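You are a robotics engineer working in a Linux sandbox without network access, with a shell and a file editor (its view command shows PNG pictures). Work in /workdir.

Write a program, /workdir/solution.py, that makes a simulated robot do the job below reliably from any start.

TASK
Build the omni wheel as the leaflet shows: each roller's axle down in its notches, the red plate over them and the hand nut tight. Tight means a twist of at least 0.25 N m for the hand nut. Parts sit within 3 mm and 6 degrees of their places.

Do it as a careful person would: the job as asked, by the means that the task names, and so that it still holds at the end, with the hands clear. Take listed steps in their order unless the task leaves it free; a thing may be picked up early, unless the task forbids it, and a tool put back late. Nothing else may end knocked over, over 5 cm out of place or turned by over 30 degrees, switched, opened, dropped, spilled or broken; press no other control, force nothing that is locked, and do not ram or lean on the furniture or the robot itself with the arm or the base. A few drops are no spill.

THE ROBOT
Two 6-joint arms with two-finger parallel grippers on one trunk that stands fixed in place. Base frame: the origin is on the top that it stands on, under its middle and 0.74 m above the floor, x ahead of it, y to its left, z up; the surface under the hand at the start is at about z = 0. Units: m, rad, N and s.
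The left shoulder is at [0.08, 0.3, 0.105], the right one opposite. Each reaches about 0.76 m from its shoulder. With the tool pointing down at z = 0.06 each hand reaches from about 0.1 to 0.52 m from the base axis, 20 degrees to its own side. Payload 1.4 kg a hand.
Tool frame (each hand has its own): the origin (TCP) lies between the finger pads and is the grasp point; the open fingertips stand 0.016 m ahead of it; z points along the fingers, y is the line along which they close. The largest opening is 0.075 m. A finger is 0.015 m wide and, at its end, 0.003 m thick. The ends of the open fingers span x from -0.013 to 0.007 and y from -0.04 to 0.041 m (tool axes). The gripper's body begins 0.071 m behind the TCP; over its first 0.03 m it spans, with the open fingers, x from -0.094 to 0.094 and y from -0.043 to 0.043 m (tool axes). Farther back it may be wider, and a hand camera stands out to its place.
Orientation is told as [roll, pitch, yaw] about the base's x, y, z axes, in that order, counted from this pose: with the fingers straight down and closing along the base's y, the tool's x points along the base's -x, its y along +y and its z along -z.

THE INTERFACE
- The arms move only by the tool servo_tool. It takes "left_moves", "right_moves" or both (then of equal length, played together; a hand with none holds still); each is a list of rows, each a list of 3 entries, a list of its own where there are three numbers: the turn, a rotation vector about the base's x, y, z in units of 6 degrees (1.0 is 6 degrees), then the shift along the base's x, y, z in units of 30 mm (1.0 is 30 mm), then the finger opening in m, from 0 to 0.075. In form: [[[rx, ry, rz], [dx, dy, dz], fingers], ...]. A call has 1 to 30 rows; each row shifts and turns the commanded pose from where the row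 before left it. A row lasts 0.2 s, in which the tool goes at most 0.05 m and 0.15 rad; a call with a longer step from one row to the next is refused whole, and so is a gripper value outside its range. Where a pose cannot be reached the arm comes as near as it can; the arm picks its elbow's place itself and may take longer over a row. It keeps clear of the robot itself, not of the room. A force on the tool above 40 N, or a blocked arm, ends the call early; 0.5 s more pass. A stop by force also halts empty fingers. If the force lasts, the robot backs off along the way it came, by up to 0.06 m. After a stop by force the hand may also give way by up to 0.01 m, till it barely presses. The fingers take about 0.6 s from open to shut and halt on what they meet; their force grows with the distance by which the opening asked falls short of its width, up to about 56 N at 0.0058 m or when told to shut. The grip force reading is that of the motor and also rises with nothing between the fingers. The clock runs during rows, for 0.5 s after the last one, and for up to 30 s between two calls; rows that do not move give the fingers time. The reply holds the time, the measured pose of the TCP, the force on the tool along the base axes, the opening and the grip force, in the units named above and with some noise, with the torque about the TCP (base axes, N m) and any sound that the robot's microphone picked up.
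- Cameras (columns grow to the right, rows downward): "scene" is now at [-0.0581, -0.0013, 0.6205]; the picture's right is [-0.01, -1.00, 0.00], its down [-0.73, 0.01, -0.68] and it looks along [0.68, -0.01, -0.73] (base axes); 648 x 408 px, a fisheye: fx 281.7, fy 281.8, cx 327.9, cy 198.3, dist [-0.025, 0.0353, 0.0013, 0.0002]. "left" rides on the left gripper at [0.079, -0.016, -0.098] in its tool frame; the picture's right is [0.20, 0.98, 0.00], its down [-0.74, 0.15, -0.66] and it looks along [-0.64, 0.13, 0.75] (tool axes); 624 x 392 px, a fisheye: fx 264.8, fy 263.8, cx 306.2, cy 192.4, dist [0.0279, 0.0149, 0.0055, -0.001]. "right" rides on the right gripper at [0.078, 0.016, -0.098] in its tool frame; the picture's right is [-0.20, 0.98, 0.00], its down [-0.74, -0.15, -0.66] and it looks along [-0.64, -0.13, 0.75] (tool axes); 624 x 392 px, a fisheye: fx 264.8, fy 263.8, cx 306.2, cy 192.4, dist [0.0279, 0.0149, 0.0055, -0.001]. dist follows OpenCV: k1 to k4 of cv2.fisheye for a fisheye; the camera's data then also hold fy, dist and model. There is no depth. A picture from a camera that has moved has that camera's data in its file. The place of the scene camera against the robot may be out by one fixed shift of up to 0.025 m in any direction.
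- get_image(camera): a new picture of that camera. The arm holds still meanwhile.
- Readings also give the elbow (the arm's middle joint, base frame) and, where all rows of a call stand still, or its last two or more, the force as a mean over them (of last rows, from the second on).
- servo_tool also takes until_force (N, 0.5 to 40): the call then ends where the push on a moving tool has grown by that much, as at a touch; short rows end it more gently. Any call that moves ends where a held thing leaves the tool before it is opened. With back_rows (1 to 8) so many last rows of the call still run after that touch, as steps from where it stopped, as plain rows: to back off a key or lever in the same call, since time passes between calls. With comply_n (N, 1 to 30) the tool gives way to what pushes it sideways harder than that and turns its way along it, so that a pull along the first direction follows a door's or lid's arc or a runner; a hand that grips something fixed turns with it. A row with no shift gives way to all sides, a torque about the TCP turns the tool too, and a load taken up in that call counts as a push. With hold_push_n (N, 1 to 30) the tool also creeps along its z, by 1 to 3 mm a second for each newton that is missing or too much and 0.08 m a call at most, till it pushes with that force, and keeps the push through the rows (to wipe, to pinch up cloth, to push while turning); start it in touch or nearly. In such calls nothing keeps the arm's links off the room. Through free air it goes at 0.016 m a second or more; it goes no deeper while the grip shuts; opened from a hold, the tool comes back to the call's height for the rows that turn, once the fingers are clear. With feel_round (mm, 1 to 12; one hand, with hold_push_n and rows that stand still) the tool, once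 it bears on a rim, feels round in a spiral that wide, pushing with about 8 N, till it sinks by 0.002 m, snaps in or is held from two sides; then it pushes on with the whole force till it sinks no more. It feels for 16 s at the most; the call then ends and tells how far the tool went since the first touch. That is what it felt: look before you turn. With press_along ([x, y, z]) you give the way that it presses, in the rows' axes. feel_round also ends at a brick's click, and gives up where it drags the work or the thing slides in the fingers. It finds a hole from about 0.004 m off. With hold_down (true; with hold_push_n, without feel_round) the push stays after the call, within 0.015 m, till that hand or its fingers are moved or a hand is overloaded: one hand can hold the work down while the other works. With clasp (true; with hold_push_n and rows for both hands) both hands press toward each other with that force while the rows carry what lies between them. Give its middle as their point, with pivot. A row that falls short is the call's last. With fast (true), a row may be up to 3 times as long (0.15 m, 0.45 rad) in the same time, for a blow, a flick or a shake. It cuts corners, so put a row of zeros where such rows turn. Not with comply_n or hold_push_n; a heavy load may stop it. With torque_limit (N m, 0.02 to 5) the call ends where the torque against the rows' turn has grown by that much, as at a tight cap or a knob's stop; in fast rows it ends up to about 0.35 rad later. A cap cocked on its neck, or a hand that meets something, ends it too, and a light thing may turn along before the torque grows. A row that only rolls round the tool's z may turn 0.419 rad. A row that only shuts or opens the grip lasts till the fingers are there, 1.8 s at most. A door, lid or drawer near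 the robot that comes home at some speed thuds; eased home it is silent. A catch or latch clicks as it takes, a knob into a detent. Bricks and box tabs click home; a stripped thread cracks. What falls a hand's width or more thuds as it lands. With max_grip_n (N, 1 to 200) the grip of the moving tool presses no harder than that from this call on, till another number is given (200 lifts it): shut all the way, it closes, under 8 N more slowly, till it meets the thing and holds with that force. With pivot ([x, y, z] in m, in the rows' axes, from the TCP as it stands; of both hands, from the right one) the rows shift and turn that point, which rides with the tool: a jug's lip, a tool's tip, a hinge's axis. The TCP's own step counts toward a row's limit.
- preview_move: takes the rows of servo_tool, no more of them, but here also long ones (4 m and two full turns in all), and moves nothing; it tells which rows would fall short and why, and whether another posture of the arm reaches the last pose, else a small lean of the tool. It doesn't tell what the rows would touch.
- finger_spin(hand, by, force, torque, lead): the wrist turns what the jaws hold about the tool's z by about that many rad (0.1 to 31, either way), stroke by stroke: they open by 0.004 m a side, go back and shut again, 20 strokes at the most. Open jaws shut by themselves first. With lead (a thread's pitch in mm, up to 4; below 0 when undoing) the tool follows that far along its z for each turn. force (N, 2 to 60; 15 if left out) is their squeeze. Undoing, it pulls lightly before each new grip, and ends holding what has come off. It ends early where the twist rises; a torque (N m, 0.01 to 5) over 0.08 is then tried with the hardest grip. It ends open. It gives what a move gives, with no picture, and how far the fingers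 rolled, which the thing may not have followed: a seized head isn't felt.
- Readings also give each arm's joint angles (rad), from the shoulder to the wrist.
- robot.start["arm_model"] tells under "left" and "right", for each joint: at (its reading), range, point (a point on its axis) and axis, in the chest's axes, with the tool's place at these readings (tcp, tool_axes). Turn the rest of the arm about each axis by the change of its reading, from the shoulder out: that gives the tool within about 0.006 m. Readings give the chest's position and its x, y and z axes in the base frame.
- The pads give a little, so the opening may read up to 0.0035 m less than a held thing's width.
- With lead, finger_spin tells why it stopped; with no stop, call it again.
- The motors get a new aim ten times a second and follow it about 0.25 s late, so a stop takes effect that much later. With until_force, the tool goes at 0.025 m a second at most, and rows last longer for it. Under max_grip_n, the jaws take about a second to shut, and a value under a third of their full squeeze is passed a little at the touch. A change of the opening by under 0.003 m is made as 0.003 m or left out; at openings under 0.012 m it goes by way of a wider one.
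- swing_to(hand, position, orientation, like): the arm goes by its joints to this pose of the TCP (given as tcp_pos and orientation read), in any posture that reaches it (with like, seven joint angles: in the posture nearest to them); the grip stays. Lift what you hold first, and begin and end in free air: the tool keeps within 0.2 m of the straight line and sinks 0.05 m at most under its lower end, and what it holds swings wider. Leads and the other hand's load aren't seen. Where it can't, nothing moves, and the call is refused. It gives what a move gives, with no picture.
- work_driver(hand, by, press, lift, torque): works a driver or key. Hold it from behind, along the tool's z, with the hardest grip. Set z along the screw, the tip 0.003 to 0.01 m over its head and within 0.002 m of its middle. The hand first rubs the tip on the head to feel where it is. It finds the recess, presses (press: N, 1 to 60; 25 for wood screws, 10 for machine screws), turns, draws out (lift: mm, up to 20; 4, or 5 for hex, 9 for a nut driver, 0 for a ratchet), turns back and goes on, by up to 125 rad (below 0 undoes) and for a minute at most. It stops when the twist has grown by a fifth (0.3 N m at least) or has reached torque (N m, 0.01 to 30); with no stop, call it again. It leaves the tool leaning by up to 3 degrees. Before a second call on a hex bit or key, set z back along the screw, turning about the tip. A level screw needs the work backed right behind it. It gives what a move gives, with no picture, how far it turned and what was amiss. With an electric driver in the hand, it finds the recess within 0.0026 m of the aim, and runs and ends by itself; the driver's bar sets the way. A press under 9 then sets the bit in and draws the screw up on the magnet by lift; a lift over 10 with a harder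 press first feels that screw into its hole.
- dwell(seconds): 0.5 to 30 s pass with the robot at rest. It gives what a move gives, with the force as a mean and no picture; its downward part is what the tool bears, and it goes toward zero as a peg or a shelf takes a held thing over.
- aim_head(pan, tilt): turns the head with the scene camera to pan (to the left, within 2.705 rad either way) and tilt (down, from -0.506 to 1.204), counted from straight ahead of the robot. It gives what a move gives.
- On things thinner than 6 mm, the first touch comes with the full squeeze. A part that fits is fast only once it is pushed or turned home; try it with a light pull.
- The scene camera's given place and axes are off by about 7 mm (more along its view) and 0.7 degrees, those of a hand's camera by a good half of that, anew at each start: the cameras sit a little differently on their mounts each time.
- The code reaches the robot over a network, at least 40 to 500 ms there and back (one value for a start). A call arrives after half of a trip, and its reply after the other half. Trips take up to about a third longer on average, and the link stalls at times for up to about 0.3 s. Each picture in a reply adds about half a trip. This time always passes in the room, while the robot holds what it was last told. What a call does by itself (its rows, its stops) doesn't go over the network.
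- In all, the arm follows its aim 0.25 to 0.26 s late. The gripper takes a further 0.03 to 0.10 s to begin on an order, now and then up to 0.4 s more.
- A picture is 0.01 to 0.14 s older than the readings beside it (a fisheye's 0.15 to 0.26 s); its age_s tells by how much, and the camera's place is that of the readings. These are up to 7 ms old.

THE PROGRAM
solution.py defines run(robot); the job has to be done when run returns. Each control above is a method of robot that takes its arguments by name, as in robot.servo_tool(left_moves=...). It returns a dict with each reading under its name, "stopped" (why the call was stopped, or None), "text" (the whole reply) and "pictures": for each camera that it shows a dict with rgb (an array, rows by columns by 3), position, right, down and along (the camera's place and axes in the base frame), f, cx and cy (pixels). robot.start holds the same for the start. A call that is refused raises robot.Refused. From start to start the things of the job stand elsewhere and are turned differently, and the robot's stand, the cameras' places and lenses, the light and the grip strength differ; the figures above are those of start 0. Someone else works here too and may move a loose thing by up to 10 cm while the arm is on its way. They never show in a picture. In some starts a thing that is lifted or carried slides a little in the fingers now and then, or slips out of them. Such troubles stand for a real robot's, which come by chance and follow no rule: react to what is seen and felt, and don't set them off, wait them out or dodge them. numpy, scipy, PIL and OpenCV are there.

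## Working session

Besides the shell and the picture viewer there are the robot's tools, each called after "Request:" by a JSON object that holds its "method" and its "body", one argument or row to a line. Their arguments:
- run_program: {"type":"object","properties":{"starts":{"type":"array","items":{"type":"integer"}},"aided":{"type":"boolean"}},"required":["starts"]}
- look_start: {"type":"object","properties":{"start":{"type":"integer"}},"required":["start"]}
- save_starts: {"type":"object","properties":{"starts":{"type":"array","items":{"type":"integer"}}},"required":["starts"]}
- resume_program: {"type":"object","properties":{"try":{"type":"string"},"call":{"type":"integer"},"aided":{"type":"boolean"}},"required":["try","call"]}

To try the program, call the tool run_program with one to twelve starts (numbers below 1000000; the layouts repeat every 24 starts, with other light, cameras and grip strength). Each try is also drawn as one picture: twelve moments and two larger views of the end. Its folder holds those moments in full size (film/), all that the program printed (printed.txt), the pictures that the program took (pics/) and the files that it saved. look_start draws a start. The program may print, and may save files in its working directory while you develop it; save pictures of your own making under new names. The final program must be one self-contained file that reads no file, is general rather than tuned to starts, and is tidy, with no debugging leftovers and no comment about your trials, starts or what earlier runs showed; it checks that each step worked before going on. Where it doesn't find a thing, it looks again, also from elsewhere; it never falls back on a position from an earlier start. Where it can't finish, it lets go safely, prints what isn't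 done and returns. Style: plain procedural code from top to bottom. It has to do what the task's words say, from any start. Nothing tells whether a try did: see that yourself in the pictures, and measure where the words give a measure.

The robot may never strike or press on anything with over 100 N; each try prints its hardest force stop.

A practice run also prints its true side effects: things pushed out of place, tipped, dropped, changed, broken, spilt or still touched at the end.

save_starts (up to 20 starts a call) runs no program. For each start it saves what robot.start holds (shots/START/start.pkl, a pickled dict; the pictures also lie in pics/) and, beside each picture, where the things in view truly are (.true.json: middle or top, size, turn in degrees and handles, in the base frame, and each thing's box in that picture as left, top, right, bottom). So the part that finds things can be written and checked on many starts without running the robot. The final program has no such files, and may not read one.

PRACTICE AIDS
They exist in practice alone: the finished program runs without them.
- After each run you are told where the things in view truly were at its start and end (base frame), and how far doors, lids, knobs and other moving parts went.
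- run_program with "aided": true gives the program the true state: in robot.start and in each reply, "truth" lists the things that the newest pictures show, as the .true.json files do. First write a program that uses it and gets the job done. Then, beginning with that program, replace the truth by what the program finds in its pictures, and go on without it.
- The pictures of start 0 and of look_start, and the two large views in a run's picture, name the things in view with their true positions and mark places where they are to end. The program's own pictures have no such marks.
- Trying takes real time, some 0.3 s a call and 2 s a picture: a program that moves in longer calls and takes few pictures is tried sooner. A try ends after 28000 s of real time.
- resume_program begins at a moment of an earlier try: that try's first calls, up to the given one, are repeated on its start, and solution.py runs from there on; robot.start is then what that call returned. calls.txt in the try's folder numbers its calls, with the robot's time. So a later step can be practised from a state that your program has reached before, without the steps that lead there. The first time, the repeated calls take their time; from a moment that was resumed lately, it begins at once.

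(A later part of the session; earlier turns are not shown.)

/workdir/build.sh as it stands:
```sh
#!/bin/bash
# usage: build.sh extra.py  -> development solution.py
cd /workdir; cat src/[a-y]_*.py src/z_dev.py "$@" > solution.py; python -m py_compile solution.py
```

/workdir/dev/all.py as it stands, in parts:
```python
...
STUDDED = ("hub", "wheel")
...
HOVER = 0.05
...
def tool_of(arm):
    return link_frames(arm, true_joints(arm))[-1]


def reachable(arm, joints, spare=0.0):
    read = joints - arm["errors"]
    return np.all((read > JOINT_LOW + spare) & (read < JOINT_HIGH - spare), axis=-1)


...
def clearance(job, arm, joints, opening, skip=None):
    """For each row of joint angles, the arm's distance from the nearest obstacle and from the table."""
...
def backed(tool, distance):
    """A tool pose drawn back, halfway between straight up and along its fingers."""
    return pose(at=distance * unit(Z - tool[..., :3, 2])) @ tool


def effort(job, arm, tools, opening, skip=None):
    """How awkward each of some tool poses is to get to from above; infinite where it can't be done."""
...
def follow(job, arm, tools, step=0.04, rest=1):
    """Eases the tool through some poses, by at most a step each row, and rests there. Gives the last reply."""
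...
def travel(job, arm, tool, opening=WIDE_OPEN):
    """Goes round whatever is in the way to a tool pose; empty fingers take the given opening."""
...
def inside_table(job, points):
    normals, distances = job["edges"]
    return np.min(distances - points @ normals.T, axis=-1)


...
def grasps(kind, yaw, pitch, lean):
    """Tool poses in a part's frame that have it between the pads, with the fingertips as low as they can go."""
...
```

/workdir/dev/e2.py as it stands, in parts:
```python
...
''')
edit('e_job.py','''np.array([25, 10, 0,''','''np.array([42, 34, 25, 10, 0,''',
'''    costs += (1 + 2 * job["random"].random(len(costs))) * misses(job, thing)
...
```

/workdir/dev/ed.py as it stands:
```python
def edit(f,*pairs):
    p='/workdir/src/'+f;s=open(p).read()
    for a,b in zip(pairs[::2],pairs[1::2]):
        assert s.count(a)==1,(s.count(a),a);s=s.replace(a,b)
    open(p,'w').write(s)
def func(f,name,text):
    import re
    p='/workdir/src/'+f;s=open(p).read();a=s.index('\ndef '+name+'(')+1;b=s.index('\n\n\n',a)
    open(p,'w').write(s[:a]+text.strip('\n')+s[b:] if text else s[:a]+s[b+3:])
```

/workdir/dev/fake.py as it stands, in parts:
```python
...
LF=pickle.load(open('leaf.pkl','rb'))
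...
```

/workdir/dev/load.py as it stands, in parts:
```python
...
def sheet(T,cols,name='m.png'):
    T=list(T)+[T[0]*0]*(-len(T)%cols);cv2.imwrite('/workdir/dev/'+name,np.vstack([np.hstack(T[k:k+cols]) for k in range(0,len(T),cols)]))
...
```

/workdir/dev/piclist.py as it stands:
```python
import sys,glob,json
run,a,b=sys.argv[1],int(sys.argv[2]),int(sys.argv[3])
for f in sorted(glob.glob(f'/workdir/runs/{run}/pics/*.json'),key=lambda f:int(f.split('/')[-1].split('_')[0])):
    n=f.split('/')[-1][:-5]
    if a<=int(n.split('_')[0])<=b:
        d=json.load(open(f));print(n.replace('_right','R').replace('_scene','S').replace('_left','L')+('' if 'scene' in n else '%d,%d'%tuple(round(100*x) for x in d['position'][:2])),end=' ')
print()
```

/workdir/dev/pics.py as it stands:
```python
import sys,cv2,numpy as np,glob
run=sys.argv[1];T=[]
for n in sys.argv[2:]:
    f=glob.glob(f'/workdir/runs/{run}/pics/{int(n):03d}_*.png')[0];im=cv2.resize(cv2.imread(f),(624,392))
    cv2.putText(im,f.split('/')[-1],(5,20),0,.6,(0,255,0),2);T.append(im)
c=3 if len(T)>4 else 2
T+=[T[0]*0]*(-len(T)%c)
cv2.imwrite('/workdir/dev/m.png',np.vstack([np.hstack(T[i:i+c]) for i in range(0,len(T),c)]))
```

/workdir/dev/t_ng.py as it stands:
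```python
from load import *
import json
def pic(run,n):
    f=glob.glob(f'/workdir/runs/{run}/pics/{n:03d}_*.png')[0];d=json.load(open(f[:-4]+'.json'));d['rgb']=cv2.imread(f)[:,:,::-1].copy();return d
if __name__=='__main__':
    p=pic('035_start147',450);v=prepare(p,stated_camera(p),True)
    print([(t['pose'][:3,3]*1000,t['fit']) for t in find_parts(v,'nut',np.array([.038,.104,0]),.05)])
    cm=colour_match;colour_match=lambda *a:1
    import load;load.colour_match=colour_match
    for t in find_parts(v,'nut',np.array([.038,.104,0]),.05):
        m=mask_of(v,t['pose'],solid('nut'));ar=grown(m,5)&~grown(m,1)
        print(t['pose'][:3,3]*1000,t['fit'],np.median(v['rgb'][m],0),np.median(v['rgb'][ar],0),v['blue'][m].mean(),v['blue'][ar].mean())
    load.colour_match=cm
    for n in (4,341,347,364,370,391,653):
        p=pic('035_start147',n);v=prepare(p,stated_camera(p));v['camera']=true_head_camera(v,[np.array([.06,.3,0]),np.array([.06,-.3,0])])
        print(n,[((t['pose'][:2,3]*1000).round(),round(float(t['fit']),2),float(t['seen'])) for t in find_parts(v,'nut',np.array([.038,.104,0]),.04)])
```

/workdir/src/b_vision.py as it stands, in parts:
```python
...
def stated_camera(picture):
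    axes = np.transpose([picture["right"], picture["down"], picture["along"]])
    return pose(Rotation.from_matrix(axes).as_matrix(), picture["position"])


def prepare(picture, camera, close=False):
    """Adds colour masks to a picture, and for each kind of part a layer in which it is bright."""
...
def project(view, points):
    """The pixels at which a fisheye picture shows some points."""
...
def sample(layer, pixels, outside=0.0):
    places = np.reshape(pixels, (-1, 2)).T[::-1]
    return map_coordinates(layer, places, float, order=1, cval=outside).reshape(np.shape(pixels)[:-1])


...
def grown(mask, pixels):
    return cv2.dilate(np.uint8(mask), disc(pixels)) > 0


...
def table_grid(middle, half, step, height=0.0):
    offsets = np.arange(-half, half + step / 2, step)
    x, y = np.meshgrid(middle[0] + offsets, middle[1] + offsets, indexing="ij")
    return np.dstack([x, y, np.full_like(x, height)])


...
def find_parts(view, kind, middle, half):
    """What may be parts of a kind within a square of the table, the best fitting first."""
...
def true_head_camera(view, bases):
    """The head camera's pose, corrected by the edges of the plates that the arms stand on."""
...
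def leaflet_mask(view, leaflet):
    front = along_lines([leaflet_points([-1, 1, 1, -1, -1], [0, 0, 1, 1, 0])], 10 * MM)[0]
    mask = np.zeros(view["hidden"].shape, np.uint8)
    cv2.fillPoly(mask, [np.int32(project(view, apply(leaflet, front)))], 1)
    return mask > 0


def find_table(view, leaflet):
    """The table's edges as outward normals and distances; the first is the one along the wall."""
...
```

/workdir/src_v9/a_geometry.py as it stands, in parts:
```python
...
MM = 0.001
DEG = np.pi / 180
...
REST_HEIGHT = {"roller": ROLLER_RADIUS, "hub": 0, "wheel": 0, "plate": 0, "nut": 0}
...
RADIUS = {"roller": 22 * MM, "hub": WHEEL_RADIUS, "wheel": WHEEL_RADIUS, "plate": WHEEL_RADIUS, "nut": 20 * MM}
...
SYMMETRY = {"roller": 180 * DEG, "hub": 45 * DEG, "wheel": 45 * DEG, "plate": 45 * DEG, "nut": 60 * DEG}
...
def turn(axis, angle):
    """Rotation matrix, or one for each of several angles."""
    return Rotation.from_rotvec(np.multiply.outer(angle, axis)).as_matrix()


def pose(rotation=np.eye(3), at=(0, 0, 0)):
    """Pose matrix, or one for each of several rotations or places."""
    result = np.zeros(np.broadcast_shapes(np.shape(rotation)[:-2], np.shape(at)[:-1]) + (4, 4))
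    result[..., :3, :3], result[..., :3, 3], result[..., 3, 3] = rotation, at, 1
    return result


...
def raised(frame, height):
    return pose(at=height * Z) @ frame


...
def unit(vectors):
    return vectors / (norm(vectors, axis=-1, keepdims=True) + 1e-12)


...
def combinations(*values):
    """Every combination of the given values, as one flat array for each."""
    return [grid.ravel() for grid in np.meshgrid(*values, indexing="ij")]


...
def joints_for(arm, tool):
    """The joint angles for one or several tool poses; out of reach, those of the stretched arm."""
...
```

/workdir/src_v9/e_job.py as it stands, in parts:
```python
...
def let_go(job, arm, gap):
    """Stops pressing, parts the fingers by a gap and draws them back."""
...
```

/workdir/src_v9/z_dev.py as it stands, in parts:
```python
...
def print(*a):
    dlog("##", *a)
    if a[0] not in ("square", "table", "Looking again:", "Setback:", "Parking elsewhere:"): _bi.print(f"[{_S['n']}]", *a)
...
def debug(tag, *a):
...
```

View /workdir/runs/041_start157/film.png

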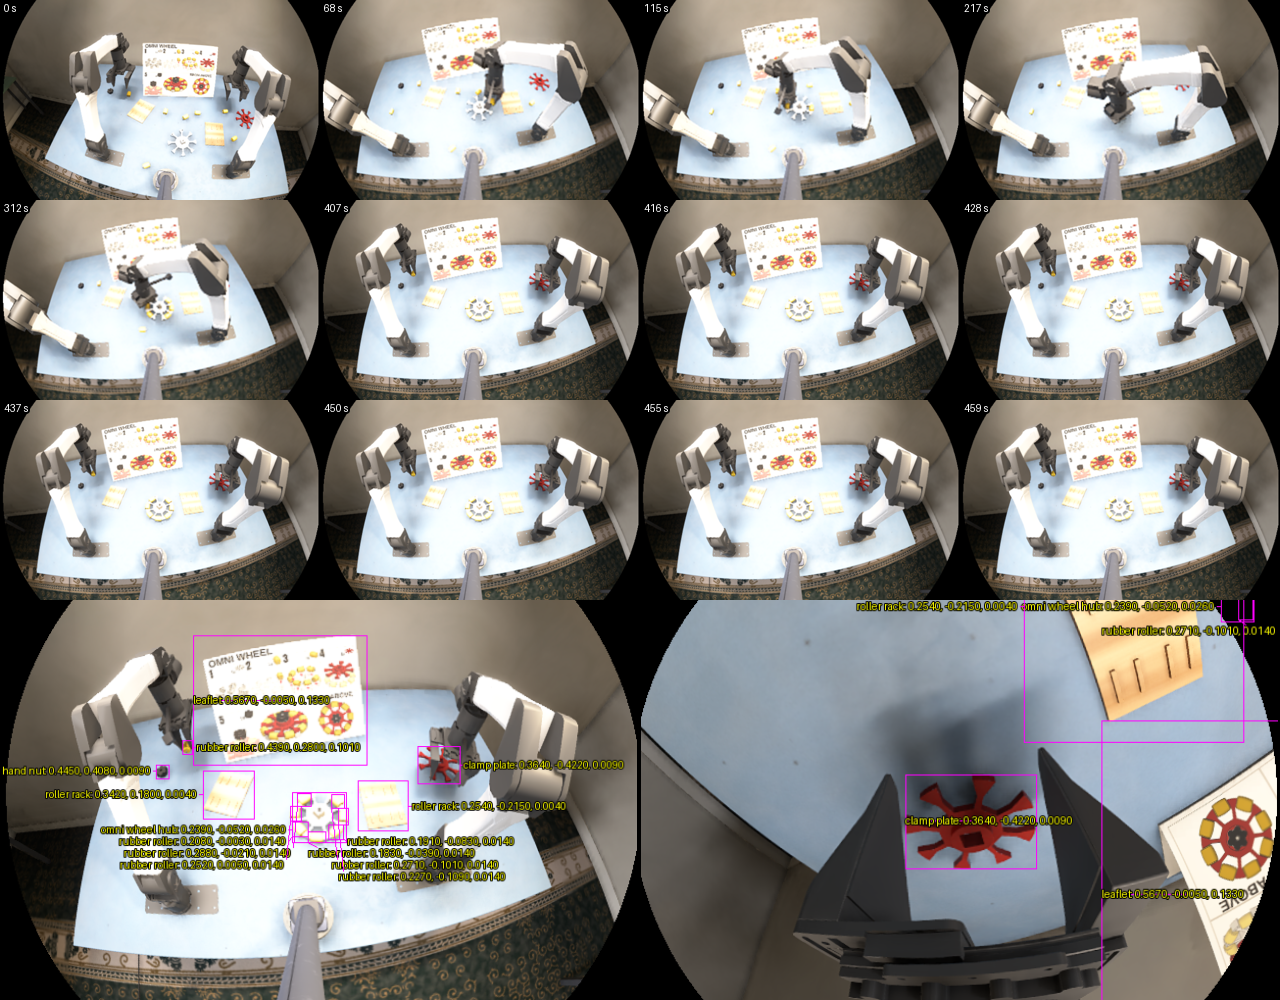

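```bash
cd /workdir && cat > dev/x_pd.py <<'E'
_put_down = put_down
def put_down(job, arm):
    _pk.dump({k: v for k, v in job.items() if k != "robot"}, open("pd.pkl", "wb"))
    try:
        _put_down(job, arm)
    except RuntimeError as e:
        print("X", e); raise SystemExit
def fit_plate(*a): raise SystemExit
E
./build.sh dev/x_pd.py; cd dev; python piclist.py 041_start157 215 245; python pics.py 041_start157 $(python piclist.py 041_start157 215 245 | tr ' ' '\n' | grep -o '^[0-9]*[LS]' | tr -d LS | sed -n '2,5p' | tr '\n' ' ')
```

```text
215R15,-12 216S 218L-1,46 219L-1,46 222R-1,-46 223S 227L35,26 229L35,25 234L36,25 237S 238S 239S 240S 241S 242S 243S 244S 245S 
```

Request:
{"method": "run_program", "body": {
  "starts": [157]
}}

```text
start 157: the program ran to its end; ended at 262 s after 137 calls; force stops 0; side effects: omni roller is still touched; picture: runs/042_start157/film.png
truly, at the start (base frame, m): omni wheel hub middle [0.188, -0.052, 0.026], turned 31.0 degrees; rubber roller middle [0.438, 0.279, 0.012], turned -174.0 degrees; rubber roller middle [0.35, 0.048, 0.012], turned -6.0 degrees; rubber roller middle [0.27, 0.434, 0.012], turned 167.0 degrees; rubber roller middle [0.056, 0.09, 0.012], turned 126.0 degrees; rubber roller middle [0.228, -0.32, 0.012], turned 120.0 degrees; rubber roller middle [0.365, -0.122, 0.012], turned 91.0 degrees; rubber roller middle [0.331, -0.059, 0.012], turned 130.0 degrees; rubber roller middle [0.395, -0.286, 0.012], turned 105.0 degrees; clamp plate middle [0.364, -0.422, 0.009], turned 73.0 degrees; hand nut middle [0.445, 0.408, 0.009], turned 129.0 degrees; roller rack middle [0.342, 0.18, 0.004], turned -111.0 degrees; roller rack middle [0.254, -0.215, 0.004], turned -90.0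 degrees; leaflet middle [0.567, -0.005, 0.133], turned -83.0 degrees
truly, at the end (base frame, m): omni wheel hub middle [0.188, -0.052, 0.026], turned 31.0 degrees; rubber roller middle [0.299, 0.026, 0.012], turned 177.0 degrees; rubber roller middle [0.35, 0.048, 0.012], turned -6.0 degrees; rubber roller middle [0.269, 0.434, 0.06], turned 167.0 degrees; rubber roller middle [0.244, -0.065, 0.014], turned 76.0 degrees; rubber roller middle [0.218, -0.101, 0.014], turned -149.0 degrees; rubber roller middle [0.237, -0.022, 0.014], turned 121.0 degrees; rubber roller middle [0.331, -0.059, 0.012], turned 130.0 degrees; rubber roller middle [0.175, -0.108, 0.014], turned 166.0 degrees; clamp plate middle [0.364, -0.422, 0.009], turned 73.0 degrees; hand nut middle [0.445, 0.408, 0.009], turned 129.0 degrees; roller rack middle [0.254, -0.215, 0.004], turned -90.0 degrees; roller rack middle [0.342, 0.18, 0.004], turned -111.0 degrees
[137] X there is no place to put the roller down
```

View /workdir/dev/m.png

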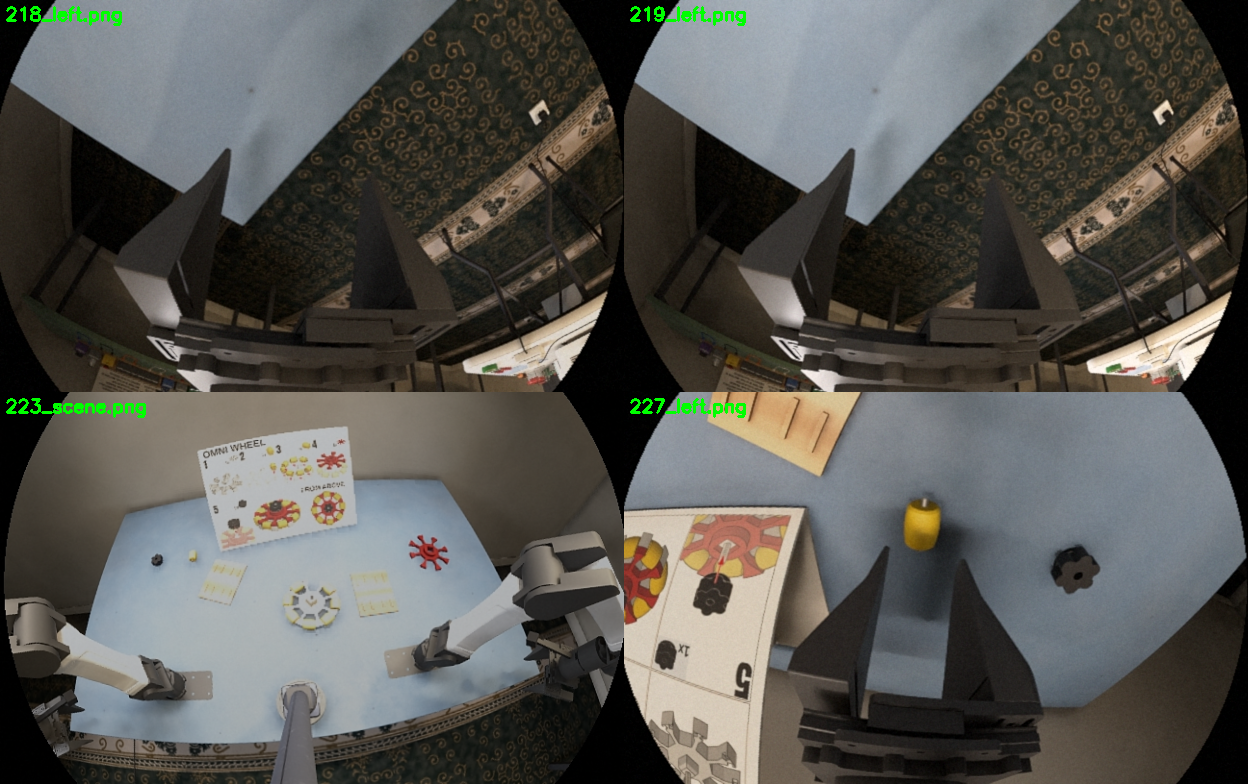

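```bash
cd /workdir && cp sol_clean_041.py solution.py; tail -n 16 runs/042_start157/dbg.txt | cut -c1-220
```

```text
[127] lag [-0.6 -0.6  0.5] [-0.6  0.1  0.6]
[128] learn roller fit 0.97 seen 1.00 sur 9692 miss [ 8.1 -4.3  3.6  1.1 -3.2  0. ] err [ 0.  -0.4  0.2  1.4  2.  -0.3] at [265.7 435.9  13.2   1.1  -0.  169.8] 
[128] grasp left roller [265.7 435.9  13.2   1.1  -0.  169.8] 0.0 [180.   0.   0.]
[129]   > servo l 5 [-6.1  4.9  1.9]  t 250.6 [264.1 440.   71.4] F [0.2, -0.3, -0.8] Tz -0.03 w 0.0377 
[129] lag [ 0.3 -0.7  0. ] [-0.1 -0.1 -0.1]
[130] learn roller fit 0.98 seen 1.00 sur 11 miss [ 1.9 -1.2  1.3 -1.6 -1.2  0.3] err [-0.1 -0.5  0.6  2.1  1.4  0.8] at [265.5 434.3  13.2   1.7  -0.1 170.9] 
[131]   > servo l 8 [ -1.5   0.2 -27.3]  t 253.4 [262.9 440.   46.4] F [-0.9, 0.7, 1.3] Tz -0.01 w 0.0377 
[131] lag [ 0.6 -0.8  2.4] [-0.3 -0.2 -0. ]
[132] learn roller fit 0.98 seen 1.00 sur 5 miss [-1.   0.4  0.5  2.3 -1.2 -0.2] err [ 0.2 -0.4  0.7  1.2  0.7  0.1] at [266.5 434.6  13.7   1.5   0.1 170.3] 
[133]   > servo l 10 [  1.   -0.6 -22. ]  t 256.9 [263.4 439.5  24.7] F [-0.4, -0.5, 0.6] Tz 0.03 w 0.0377 
[133] lag [ 0.1 -0.7  2.5] [-0.1 -0.1  0.1]
[135]   > servo l 2 [0. 0. 0.]  t 258.7 [262.8 439.8  24. ] F [0.2, 0.8, 1.5] Tz 0.01 w 0.0224 
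[136]   > servo l 10 [-0.4 -0.4 51.8]  t 261.5 [262.4 439.1  72.2] F [-0.1, 0.3, -1.3] Tz 0.0 w 0.0224 
[136] lag [-0.5 -0.7 -2. ] [-0.2  0.3 -0. ]
[137] held roller fit 0.74/1.00 seen 0.62 [-5.1  0.  10.2] axis [57.3 -0.7 -0. ] was [-4.9  0.6  9.7] at [266.5 433.6  61.5] 
[137] ## X there is no place to put the roller down
```

```bash
cd /workdir/dev && cat > t_pd.py <<'E'
from load import *
job=pickle.load(open('../runs/042_start157/pd.pkl','rb'));arm=job['arms'][0];kind='roller';builder=dict(job['builder'],held=None)
room = cv2.distanceTransform(np.uint8(job["bare"]), cv2.DIST_L2, 5)[::4, ::4] * 5 * MM
places = job["grid"][::4, ::4] + REST_HEIGHT[kind] * Z
costs = 150 * np.maximum(RADIUS[kind] + 25 * MM - room, 0) + 3 * norm(places - tool_of(arm)[:3, 3], axis=-1)
costs += 40 * np.maximum(RADIUS[kind] + 0.1 - inside_table(job, places), 0)
costs += 40 * np.maximum(abs(norm(places - builder["base"], axis=-1) - 0.32) - 0.12 + RADIUS[kind], 0)
o=np.argsort(costs.ravel())[:150];print(costs.ravel()[o[::15]],places.reshape(-1,3)[o[:5]]*1000);print(job['edges'],job['bare'].mean(),arm['held']['pose'],arm['width'])
index, yaw, tilt = combinations(o, np.arange(12) * 30 * DEG, [0, 8 * DEG])
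spots = pose(turn(Z, yaw), places.reshape(-1, 3)[index]);upward = arm["held"]["pose"][2, :3];print(repr(upward*1000),unit(np.cross(Z, upward)))
less_slanted = pose(turn(unit(np.cross(Z, upward)), tilt), np.outer(tilt * RADIUS[kind], Z))
tools = spots @ less_slanted @ inv(arm["held"]["pose"])
e=effort(job, arm, raised(tools, 4 * MM), arm["width"] + 12 * MM);print(np.isfinite(e).mean(),np.isnan(e).mean())
c=costs.ravel()[index] + 30 * tilt+e;best=np.argsort(c)[:300]
square = grasps(kind, *combinations(np.arange(0, 359 * DEG, SYMMETRY[kind]), [0], [0]))
E=np.array([effort(dict(job, arms=[builder]), builder, spots[best] @ hold, 56 * MM) for hold in square]);print(np.isnan(E).mean(),np.isfinite(E).mean())
j=joints_for(arm,raised(tools,4*MM));ok=reachable(arm,j,.06);g,h=clearance(job,arm,j[ok],.034);print(ok.mean(),np.percentile(g,[0,50,100])*1000,np.percentile(h,[0,50,100])*1000)
im=np.uint8(np.dstack([job['bare']*200]*3))
for k in o: im[4*(k//costs.shape[1]),4*(k%costs.shape[1])]=(0,0,255)
cv2.imwrite('m.png',cv2.resize(im,None,fx=3,fy=3,interpolation=0))
E
python t_pd.py | head -40; grep -n -A3 "^def unit" ../src/a_geometry.py
```

```text
[2.2 2.5 3.2 3.5 4.  4.3 4.8 5.1 5.4 5.9] [[ 440. -260.   12.]
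 [ 460. -260.   12.]
 [ 420. -280.   12.]
 [ 440. -280.   12.]
 [ 460. -280.   12.]]
(array([[ 1., -0.,  0.],
       [ 0.,  1.,  0.],
       [-1.,  0.,  0.],
       [-0., -1.,  0.]]), array([0.7, 0.6, 0.1, 0.6])) 0.2193794770477147 [[ 1. -0. -0. -0.]
 [-0. -1. -0.  0.]
 [-0.  0. -1.  0.]
 [ 0.  0.  0.  1.]] 0.0224
array([  -0.5,   13.6, -999.9]) [-1. -0.  0.]
0.0 0.0
0.0 0.6366666666666667
93:def unit(vectors):
94-    return vectors / (norm(vectors, axis=-1, keepdims=True) + 1e-12)
95-
96-Traceback (most recent call last):
  File "/workdir/dev/t_pd.py", line 17, in <module>
    j=joints_for(arm,raised(tools,4*MM));ok=reachable(arm,j,.06);g,h=clearance(job,arm,j[ok],.034);print(ok.mean(),np.percentile(g,[0,50,100])*1000,np.percentile(h,[0,50,100])*1000)
                                                                                                                   ~~~~~~~~~~~~~^^^^^^^^^^^^^^
    return _quantile_unchecked(
        a, q, axis, out, overwrite_input, method, keepdims, weights)
    return _ureduce(a,
                    func=_quantile_ureduce_func,
    ...<5 lines>...
                    overwrite_input=overwrite_input,
                    method=method)
    r = func(a, **kwargs)
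    result = _quantile(arr,
                       quantiles=q,
    ...<2 lines>...
                       out=out,
                       weights=wgt)
    slices_having_nans = np.isnan(arr[-1, ...])
                                  ~~~^^^^^^^^^
IndexError: index -1 is out of bounds for axis 0 with size 0
```

View /workdir/dev/m.png

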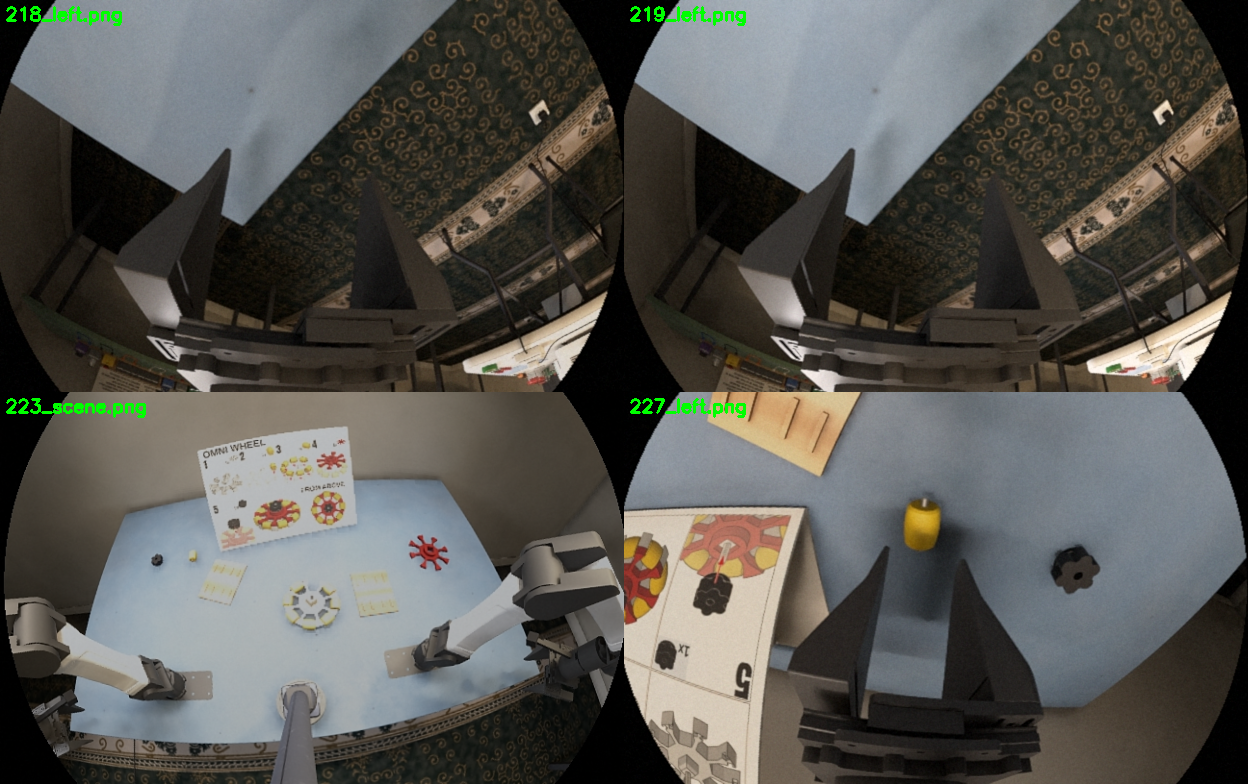

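```bash
cd /workdir/dev && grep -n '"table"\]\|"bright"\]\|"blue"\]' ../src/[a-y]_*.py | cut -c1-190; cat > t_wh.py <<'E'
from t_ng import *
runs=sorted(glob.glob('/workdir/runs/03[0345]_start*')+glob.glob('/workdir/runs/04[01]_start*'));R=[]
for run in runs:
    f=sorted(glob.glob(run+'/pics/*_scene.png'),key=lambda f:int(f.split('/')[-1].split('_')[0]))[2]
    p=pic(run.split('/')[-1],int(f.split('/')[-1][:3]));v=prepare(p,stated_camera(p));g=cv2.GaussianBlur(p['rgb'].astype(np.float32),(0,0),.7)
    px=project(v,table_grid((.22,0),.14,.005));R.append((round(float((sample(v['table'],px)>.5).mean()),2),run[-3:],np.percentile(g,99,axis=(0,1)).round(),np.percentile(g,99.9,axis=(0,1)).round()))
for r in sorted(R,key=lambda r:r[0])[:12]: print(*r)
print(np.percentile([r[2][2] for r in R],[0,10,25,50,75,100]))
E
python t_wh.py
```

```text
../src/b_vision.py:17:    view["bright"] = high = np.maximum(np.maximum(red, green), blue)
../src/b_vision.py:21:    view["blue"] = blueness > 0.6 * np.percentile(blueness, 97)
../src/b_vision.py:22:    view["table"] = view["blue"] | (blue > 245) & (blue > red - 2)
../src/b_vision.py:127:        grey = abs(view["warm"]) < 0.35 * view["bright"] + 5
../src/b_vision.py:128:        dark = grey & (view["bright"] < 0.85 * np.median(view["bright"][around]))
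../src/b_vision.py:136:    pale = (view["bright"] > 230) & (view[kind] > max(np.percentile(view[kind][around], 90), 0) + 10)
../src/b_vision.py:253:    paper, ink, table = blurred(view["paper"], 1.5) / 100, blurred(view["yellow"] | view["red"], 5), view["blue"]
../src/b_vision.py:289:    outward = -np.dstack(np.gradient(blurred(sample(view["table"], pixels), 2)))
../src/b_vision.py:291:    inside = grid[~grown(sample(view["blue"], pixels) < 0.5, 3)]
../src/d_look.py:76:    job["bare"] = np.where(sample(view["hidden"], pixels, 1) > 0, job["bare"], sample(view["table"], pixels) > 0.5)
0.06 157 [185. 187. 187.] [188. 190. 191.]
0.07 165 [227. 220. 216.] [230. 223. 218.]
0.36 103 [251. 249. 243.] [253. 251. 245.]
0.38 107 [250. 242. 231.] [254. 246. 237.]
0.42 133 [230. 233. 235.] [234. 236. 239.]
0.49 131 [240. 232. 220.] [244. 237. 226.]
0.56 151 [255. 255. 255.] [255. 255. 255.]
0.62 127 [255. 255. 255.] [255. 255. 255.]
0.62 139 [255. 248. 242.] [255. 252. 246.]
0.64 121 [245. 241. 241.] [254. 252. 251.]
0.64 135 [255. 255. 255.] [255. 255. 255.]
0.64 145 [255. 255. 254.] [255. 255. 255.]
[187. 235. 241. 254. 255. 255.]
```

```bash
cd /workdir/dev && python - <<'E'
from ed import *
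edit('b_vision.py','''    view["table"] = view["blue"] | (blue > 245) & (blue > red - 2)
''','''    white = np.percentile([red, green, blue], 99, axis=(1, 2))
    view["glare"] = high > 0.9 * (255 if close else white.max())
    view["table"] = view["blue"] | (blue / white[2] > np.maximum(red / white[0] - 0.012, 0.85))
''','''(view["bright"] > 230) & ''','''view["glare"] & ''')
E
cat > t_wh2.py <<'E'
from fake import *
from t_ng import pic
runs=sorted(glob.glob('/workdir/runs/03[0345]_start*')+glob.glob('/workdir/runs/04[01]_start*'));T=[];W=[]
for run in runs:
    s=int(run[-3:]);p=pic(run.split('/')[-1],3);v=prepare(p,stated_camera(p));v['camera']=true_head_camera(v,B);L,E=LF[s%24]
    v['hidden']=grown(leaflet_mask(v,L),1)
    r,g,b=cv2.split(cv2.GaussianBlur(p['rgb'].astype(np.float32),(0,0),.7));old=v['blue']|(b>245)&(b>r-2)
    e1=find_table(v,L);e0=find_table(dict(v,table=old),L)
    d=abs(e1[1]-e0[1]).max()*1000;a=np.degrees(norm(e1[0][0]-e0[0][0]))
    if d>8 or a>1.2: print(s,'new',e1[1]*1000,'old',e0[1]*1000,'ref',E[1]*1000,round(a,1))
    if s in (157,165,103,107,133,151,147,135,161):
        im=p['rgb'][:,:,::-1].copy();im[v['table']]=im[v['table']]*(.5,1,.5);im=cv2.resize(im,(624,392));cv2.putText(im,str(s),(5,20),0,.6,(0,255,0),2);T.append(im)
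sheet(T,3)
E
python t_wh2.py | grep -v ^table | head -20
```

```text
116 new [ 533.7  253.6  281.8 1063. ] old [ 533.7  253.6  281.8 1053. ] ref [ 533.6  248.2  283.4 1062.6] 0.0
119 new [ 584.2  291.4  228.5 1015.7] old [ 579.6  280.4  221.7 1026.8] ref [ 580.3  295.   230.2 1009.6] 2.0
125 new [ 579.   250.4  218.5 1058.5] old [ 579.   250.4  228.5 1058.5] ref [ 586.   255.2  226.7 1500. ] 0.0
141 new [731.7 552.6  73.9 737.2] old [731.7 542.6  73.9 737.2] ref [741.6 547.5  75.8 761.4] 0.0
165 new [726.6 537.2  77.9 741.2] old [726.6 537.2  67.9 741.2] ref [741.6 547.5  75.8 761.4] 0.0
157 new [737.  643.9  78.5 646.1] old [737.  643.9  78.5 656.1] ref [736.  644.8  77.2 650.8] 0.0
```

View /workdir/dev/m.png

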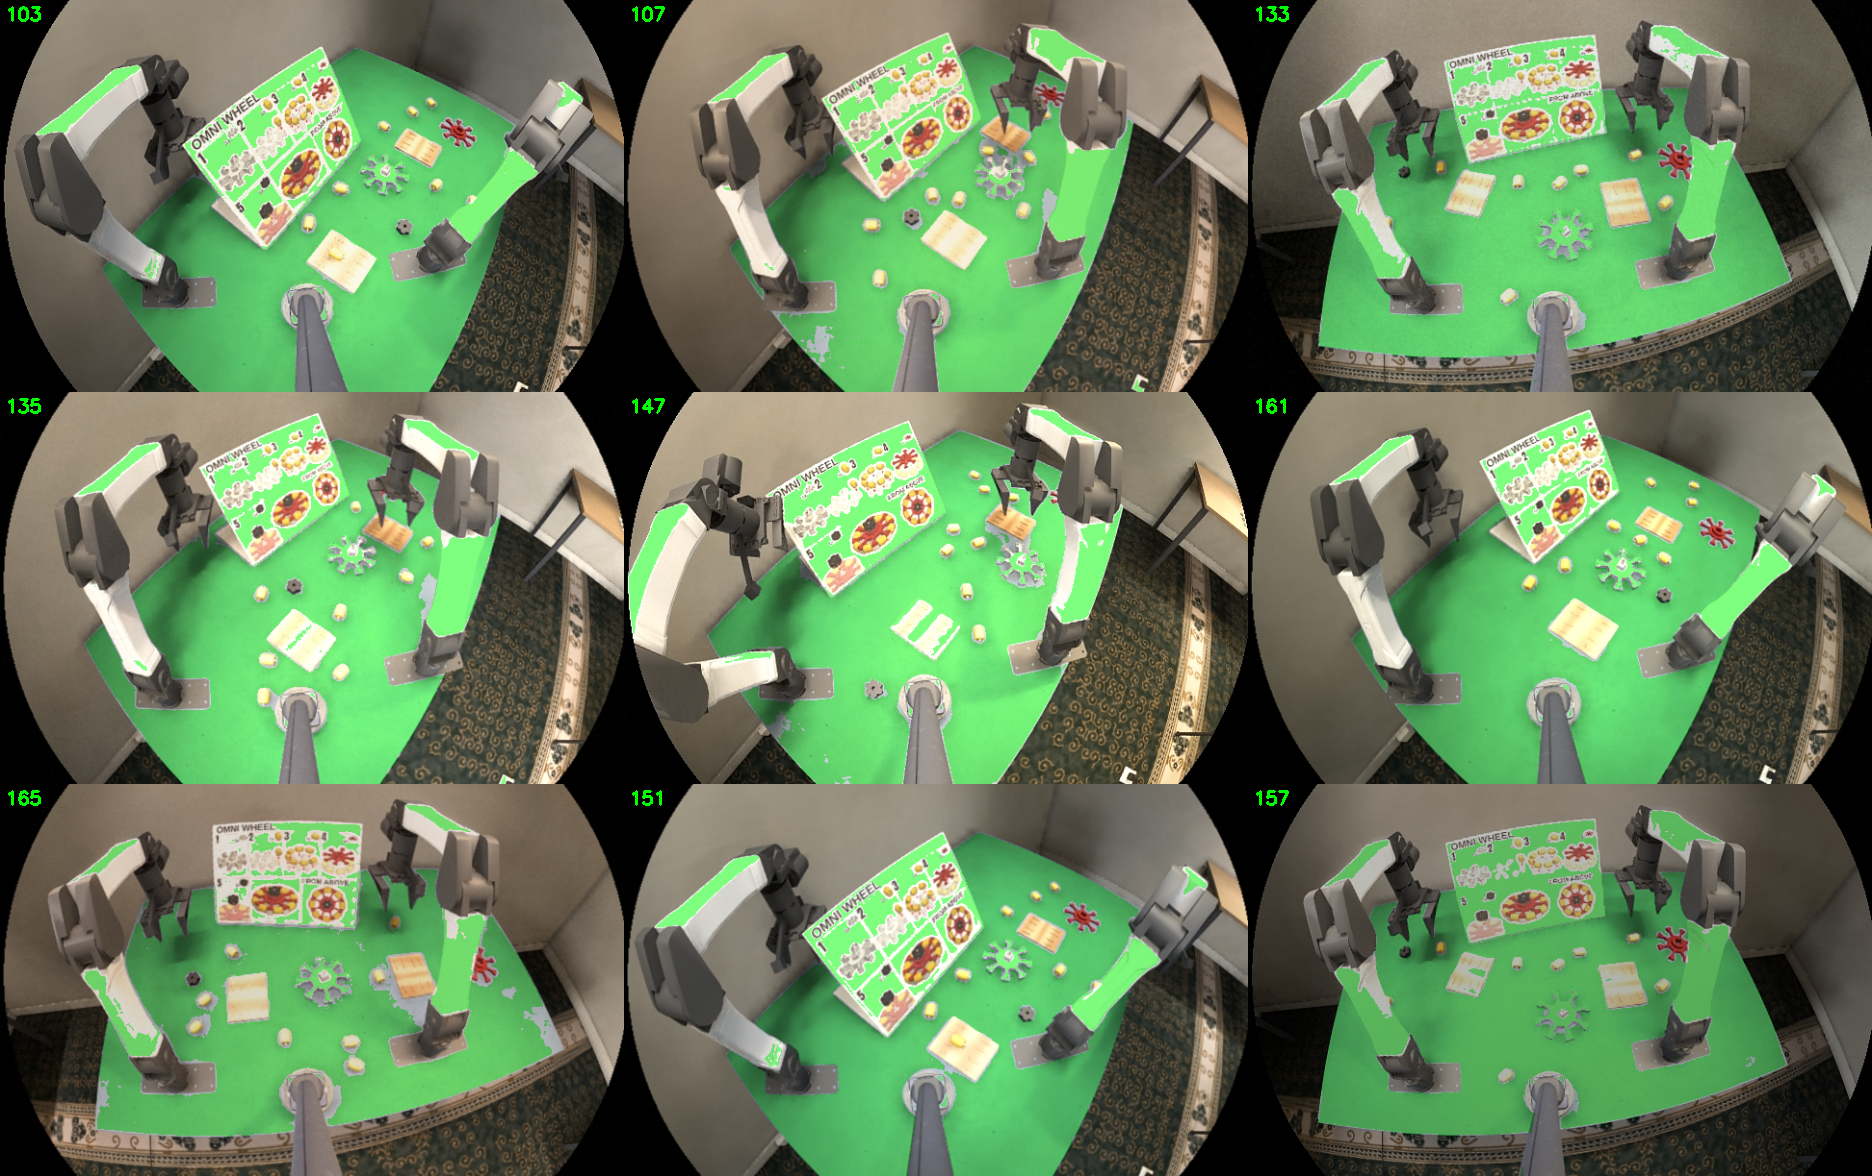

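```bash
cd /workdir/dev && python - <<'E'
from ed import *
func('e_job.py','put_down','''
def resting_places(job, arm):
    """Places on the table for a held part, and costs that favour bare ones which both it and the builder reach."""
    kind = arm["held"]["kind"]
    room = cv2.distanceTransform(np.uint8(job["bare"]), cv2.DIST_L2, 5)[::4, ::4].ravel() * 5 * MM
    places = job["grid"][::4, ::4].reshape(-1, 3) + REST_HEIGHT[kind] * Z
    costs = 150 * np.maximum(RADIUS[kind] + 25 * MM - room, 0) + 3 * norm(places - tool_of(arm)[:3, 3], axis=1)
    costs += 40 * np.maximum(RADIUS[kind] + 0.1 - inside_table(job, places), 0)
    costs += 40 * np.maximum(abs(norm(places - job["builder"]["base"], axis=1) - 0.32) - 0.12 + RADIUS[kind], 0)
    costs += 40 * np.maximum(norm(places - arm["base"], axis=1) - 0.48, 0)
    on_table = inside_table(job, places) > RADIUS[kind]
    return places[on_table], costs[on_table]


def laying_pose(job, arm):
    """The tool pose that lays a held part down so that the building arm can get at it from all sides."""
    kind, builder, upward = arm["held"]["kind"], dict(job["builder"], held=None), arm["held"]["pose"][2, :3]
    square = grasps(kind, *combinations(np.arange(0, 359 * DEG, SYMMETRY[kind]), [0], [0]))
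    places, costs = resting_places(job, arm)
    for first in range(0, len(places), 150):
        index, yaw, tilt = combinations(np.argsort(costs)[first:first + 150], np.arange(12) * 30 * DEG, [0, 8 * DEG])
        spots = pose(turn(Z, yaw), places[index])
        less_slanted = pose(turn(unit(np.cross(Z, upward)), tilt), np.outer(tilt * RADIUS[kind], Z))
        tools = spots @ less_slanted @ inv(arm["held"]["pose"])
        totals = costs[index] + 30 * tilt + effort(job, arm, raised(tools, 4 * MM), arm["width"] + 12 * MM)
        if np.isfinite(totals.min()):
            best = np.argsort(totals)[:300]
            efforts = [effort(dict(job, arms=[builder]), builder, spots[best] @ hold, 56 * MM) for hold in square]
            totals = totals[best] + np.sort(np.minimum(efforts, 12), axis=0)[:len(square) // 2].mean(axis=0)
            debug("put", arm, spots[best[totals.argmin()]], totals.min())  #DBG
            return tools[best[totals.argmin()]]
    raise RuntimeError(f"there is no place to put the {kind} down")
@@
def put_down(job, arm):
    """Lays what a hand holds on the table, and notes it on the map."""
    kind, tool = arm["held"]["kind"], laying_pose(job, arm)
    travel(job, arm, backed(tool, HOVER))
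    follow(job, arm, [raised(tool, 10 * MM), raised(tool, -8 * MM)], 8 * MM)
    thing = {"kind": kind, "pose": tool_of(arm) @ arm["held"]["pose"], "fit": 1, "seen": 1}
    debug("down", thing)  #DBG
    if kind in STUDDED:
        job["wheel"] = thing
    else:
        job["things"].append(thing)
    let_go(job, arm, 14 * MM)
'''.replace('@@','\n').replace('which both it and the builder reach','near both that arm and the builder'))
E
python - <<'E'
from t_ng import *
import load
load.debug=lambda *a:print(a[0],a[2][:3,3]*1000,round(a[3],1))
job=pickle.load(open('../runs/042_start157/pd.pkl','rb'));arm=job['arms'][0]
t=time.time();laying_pose(job,arm);print(time.time()-t)
job['bare'][:]=False;laying_pose(job,arm)
B=[np.array([.06,.3,0]),np.array([.06,-.3,0])];err=None
for f in sorted(glob.glob('/workdir/runs/041_start157/pics/*_scene.png'))[1:14]:
    n=int(f.split('/')[-1][:3]);p=pic('041_start157',n);v=prepare(p,stated_camera(p))
    if err is None: err=inv(v['camera'])@true_head_camera(v,B)
    v['camera']=v['camera']@err
    print(n,[(t['pose'][:2,3]*1000,round(float(t['fit']),2)) for t in find_parts(v,'hub',np.array([.21,-.05,0]),.06)][:1])
E
python pics.py 041_start157 25 49 75 98 120 148 169 190 216
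```

```text
put [280.  20.  12.] 8.4
0.2803070545196533
put [200. 100.  12.] 8.8
3 [(array([186.9, -51.7]), 0.83)]
4 [(array([186.9, -51.6]), 0.82)]
10 [(array([186.9, -51.6]), 0.85)]
25 [(array([239. , -51.8]), 0.82)]
49 [(array([238.9, -51.4]), 0.76)]
75 [(array([238.6, -51.8]), 0.86)]
98 [(array([238.5, -51.7]), 0.89)]
120 [(array([239.1, -52.8]), 0.53)]
148 []
169 [(array([238.4, -52. ]), 0.78)]
190 [(array([238.4, -52. ]), 0.88)]
216 []
223 []
```

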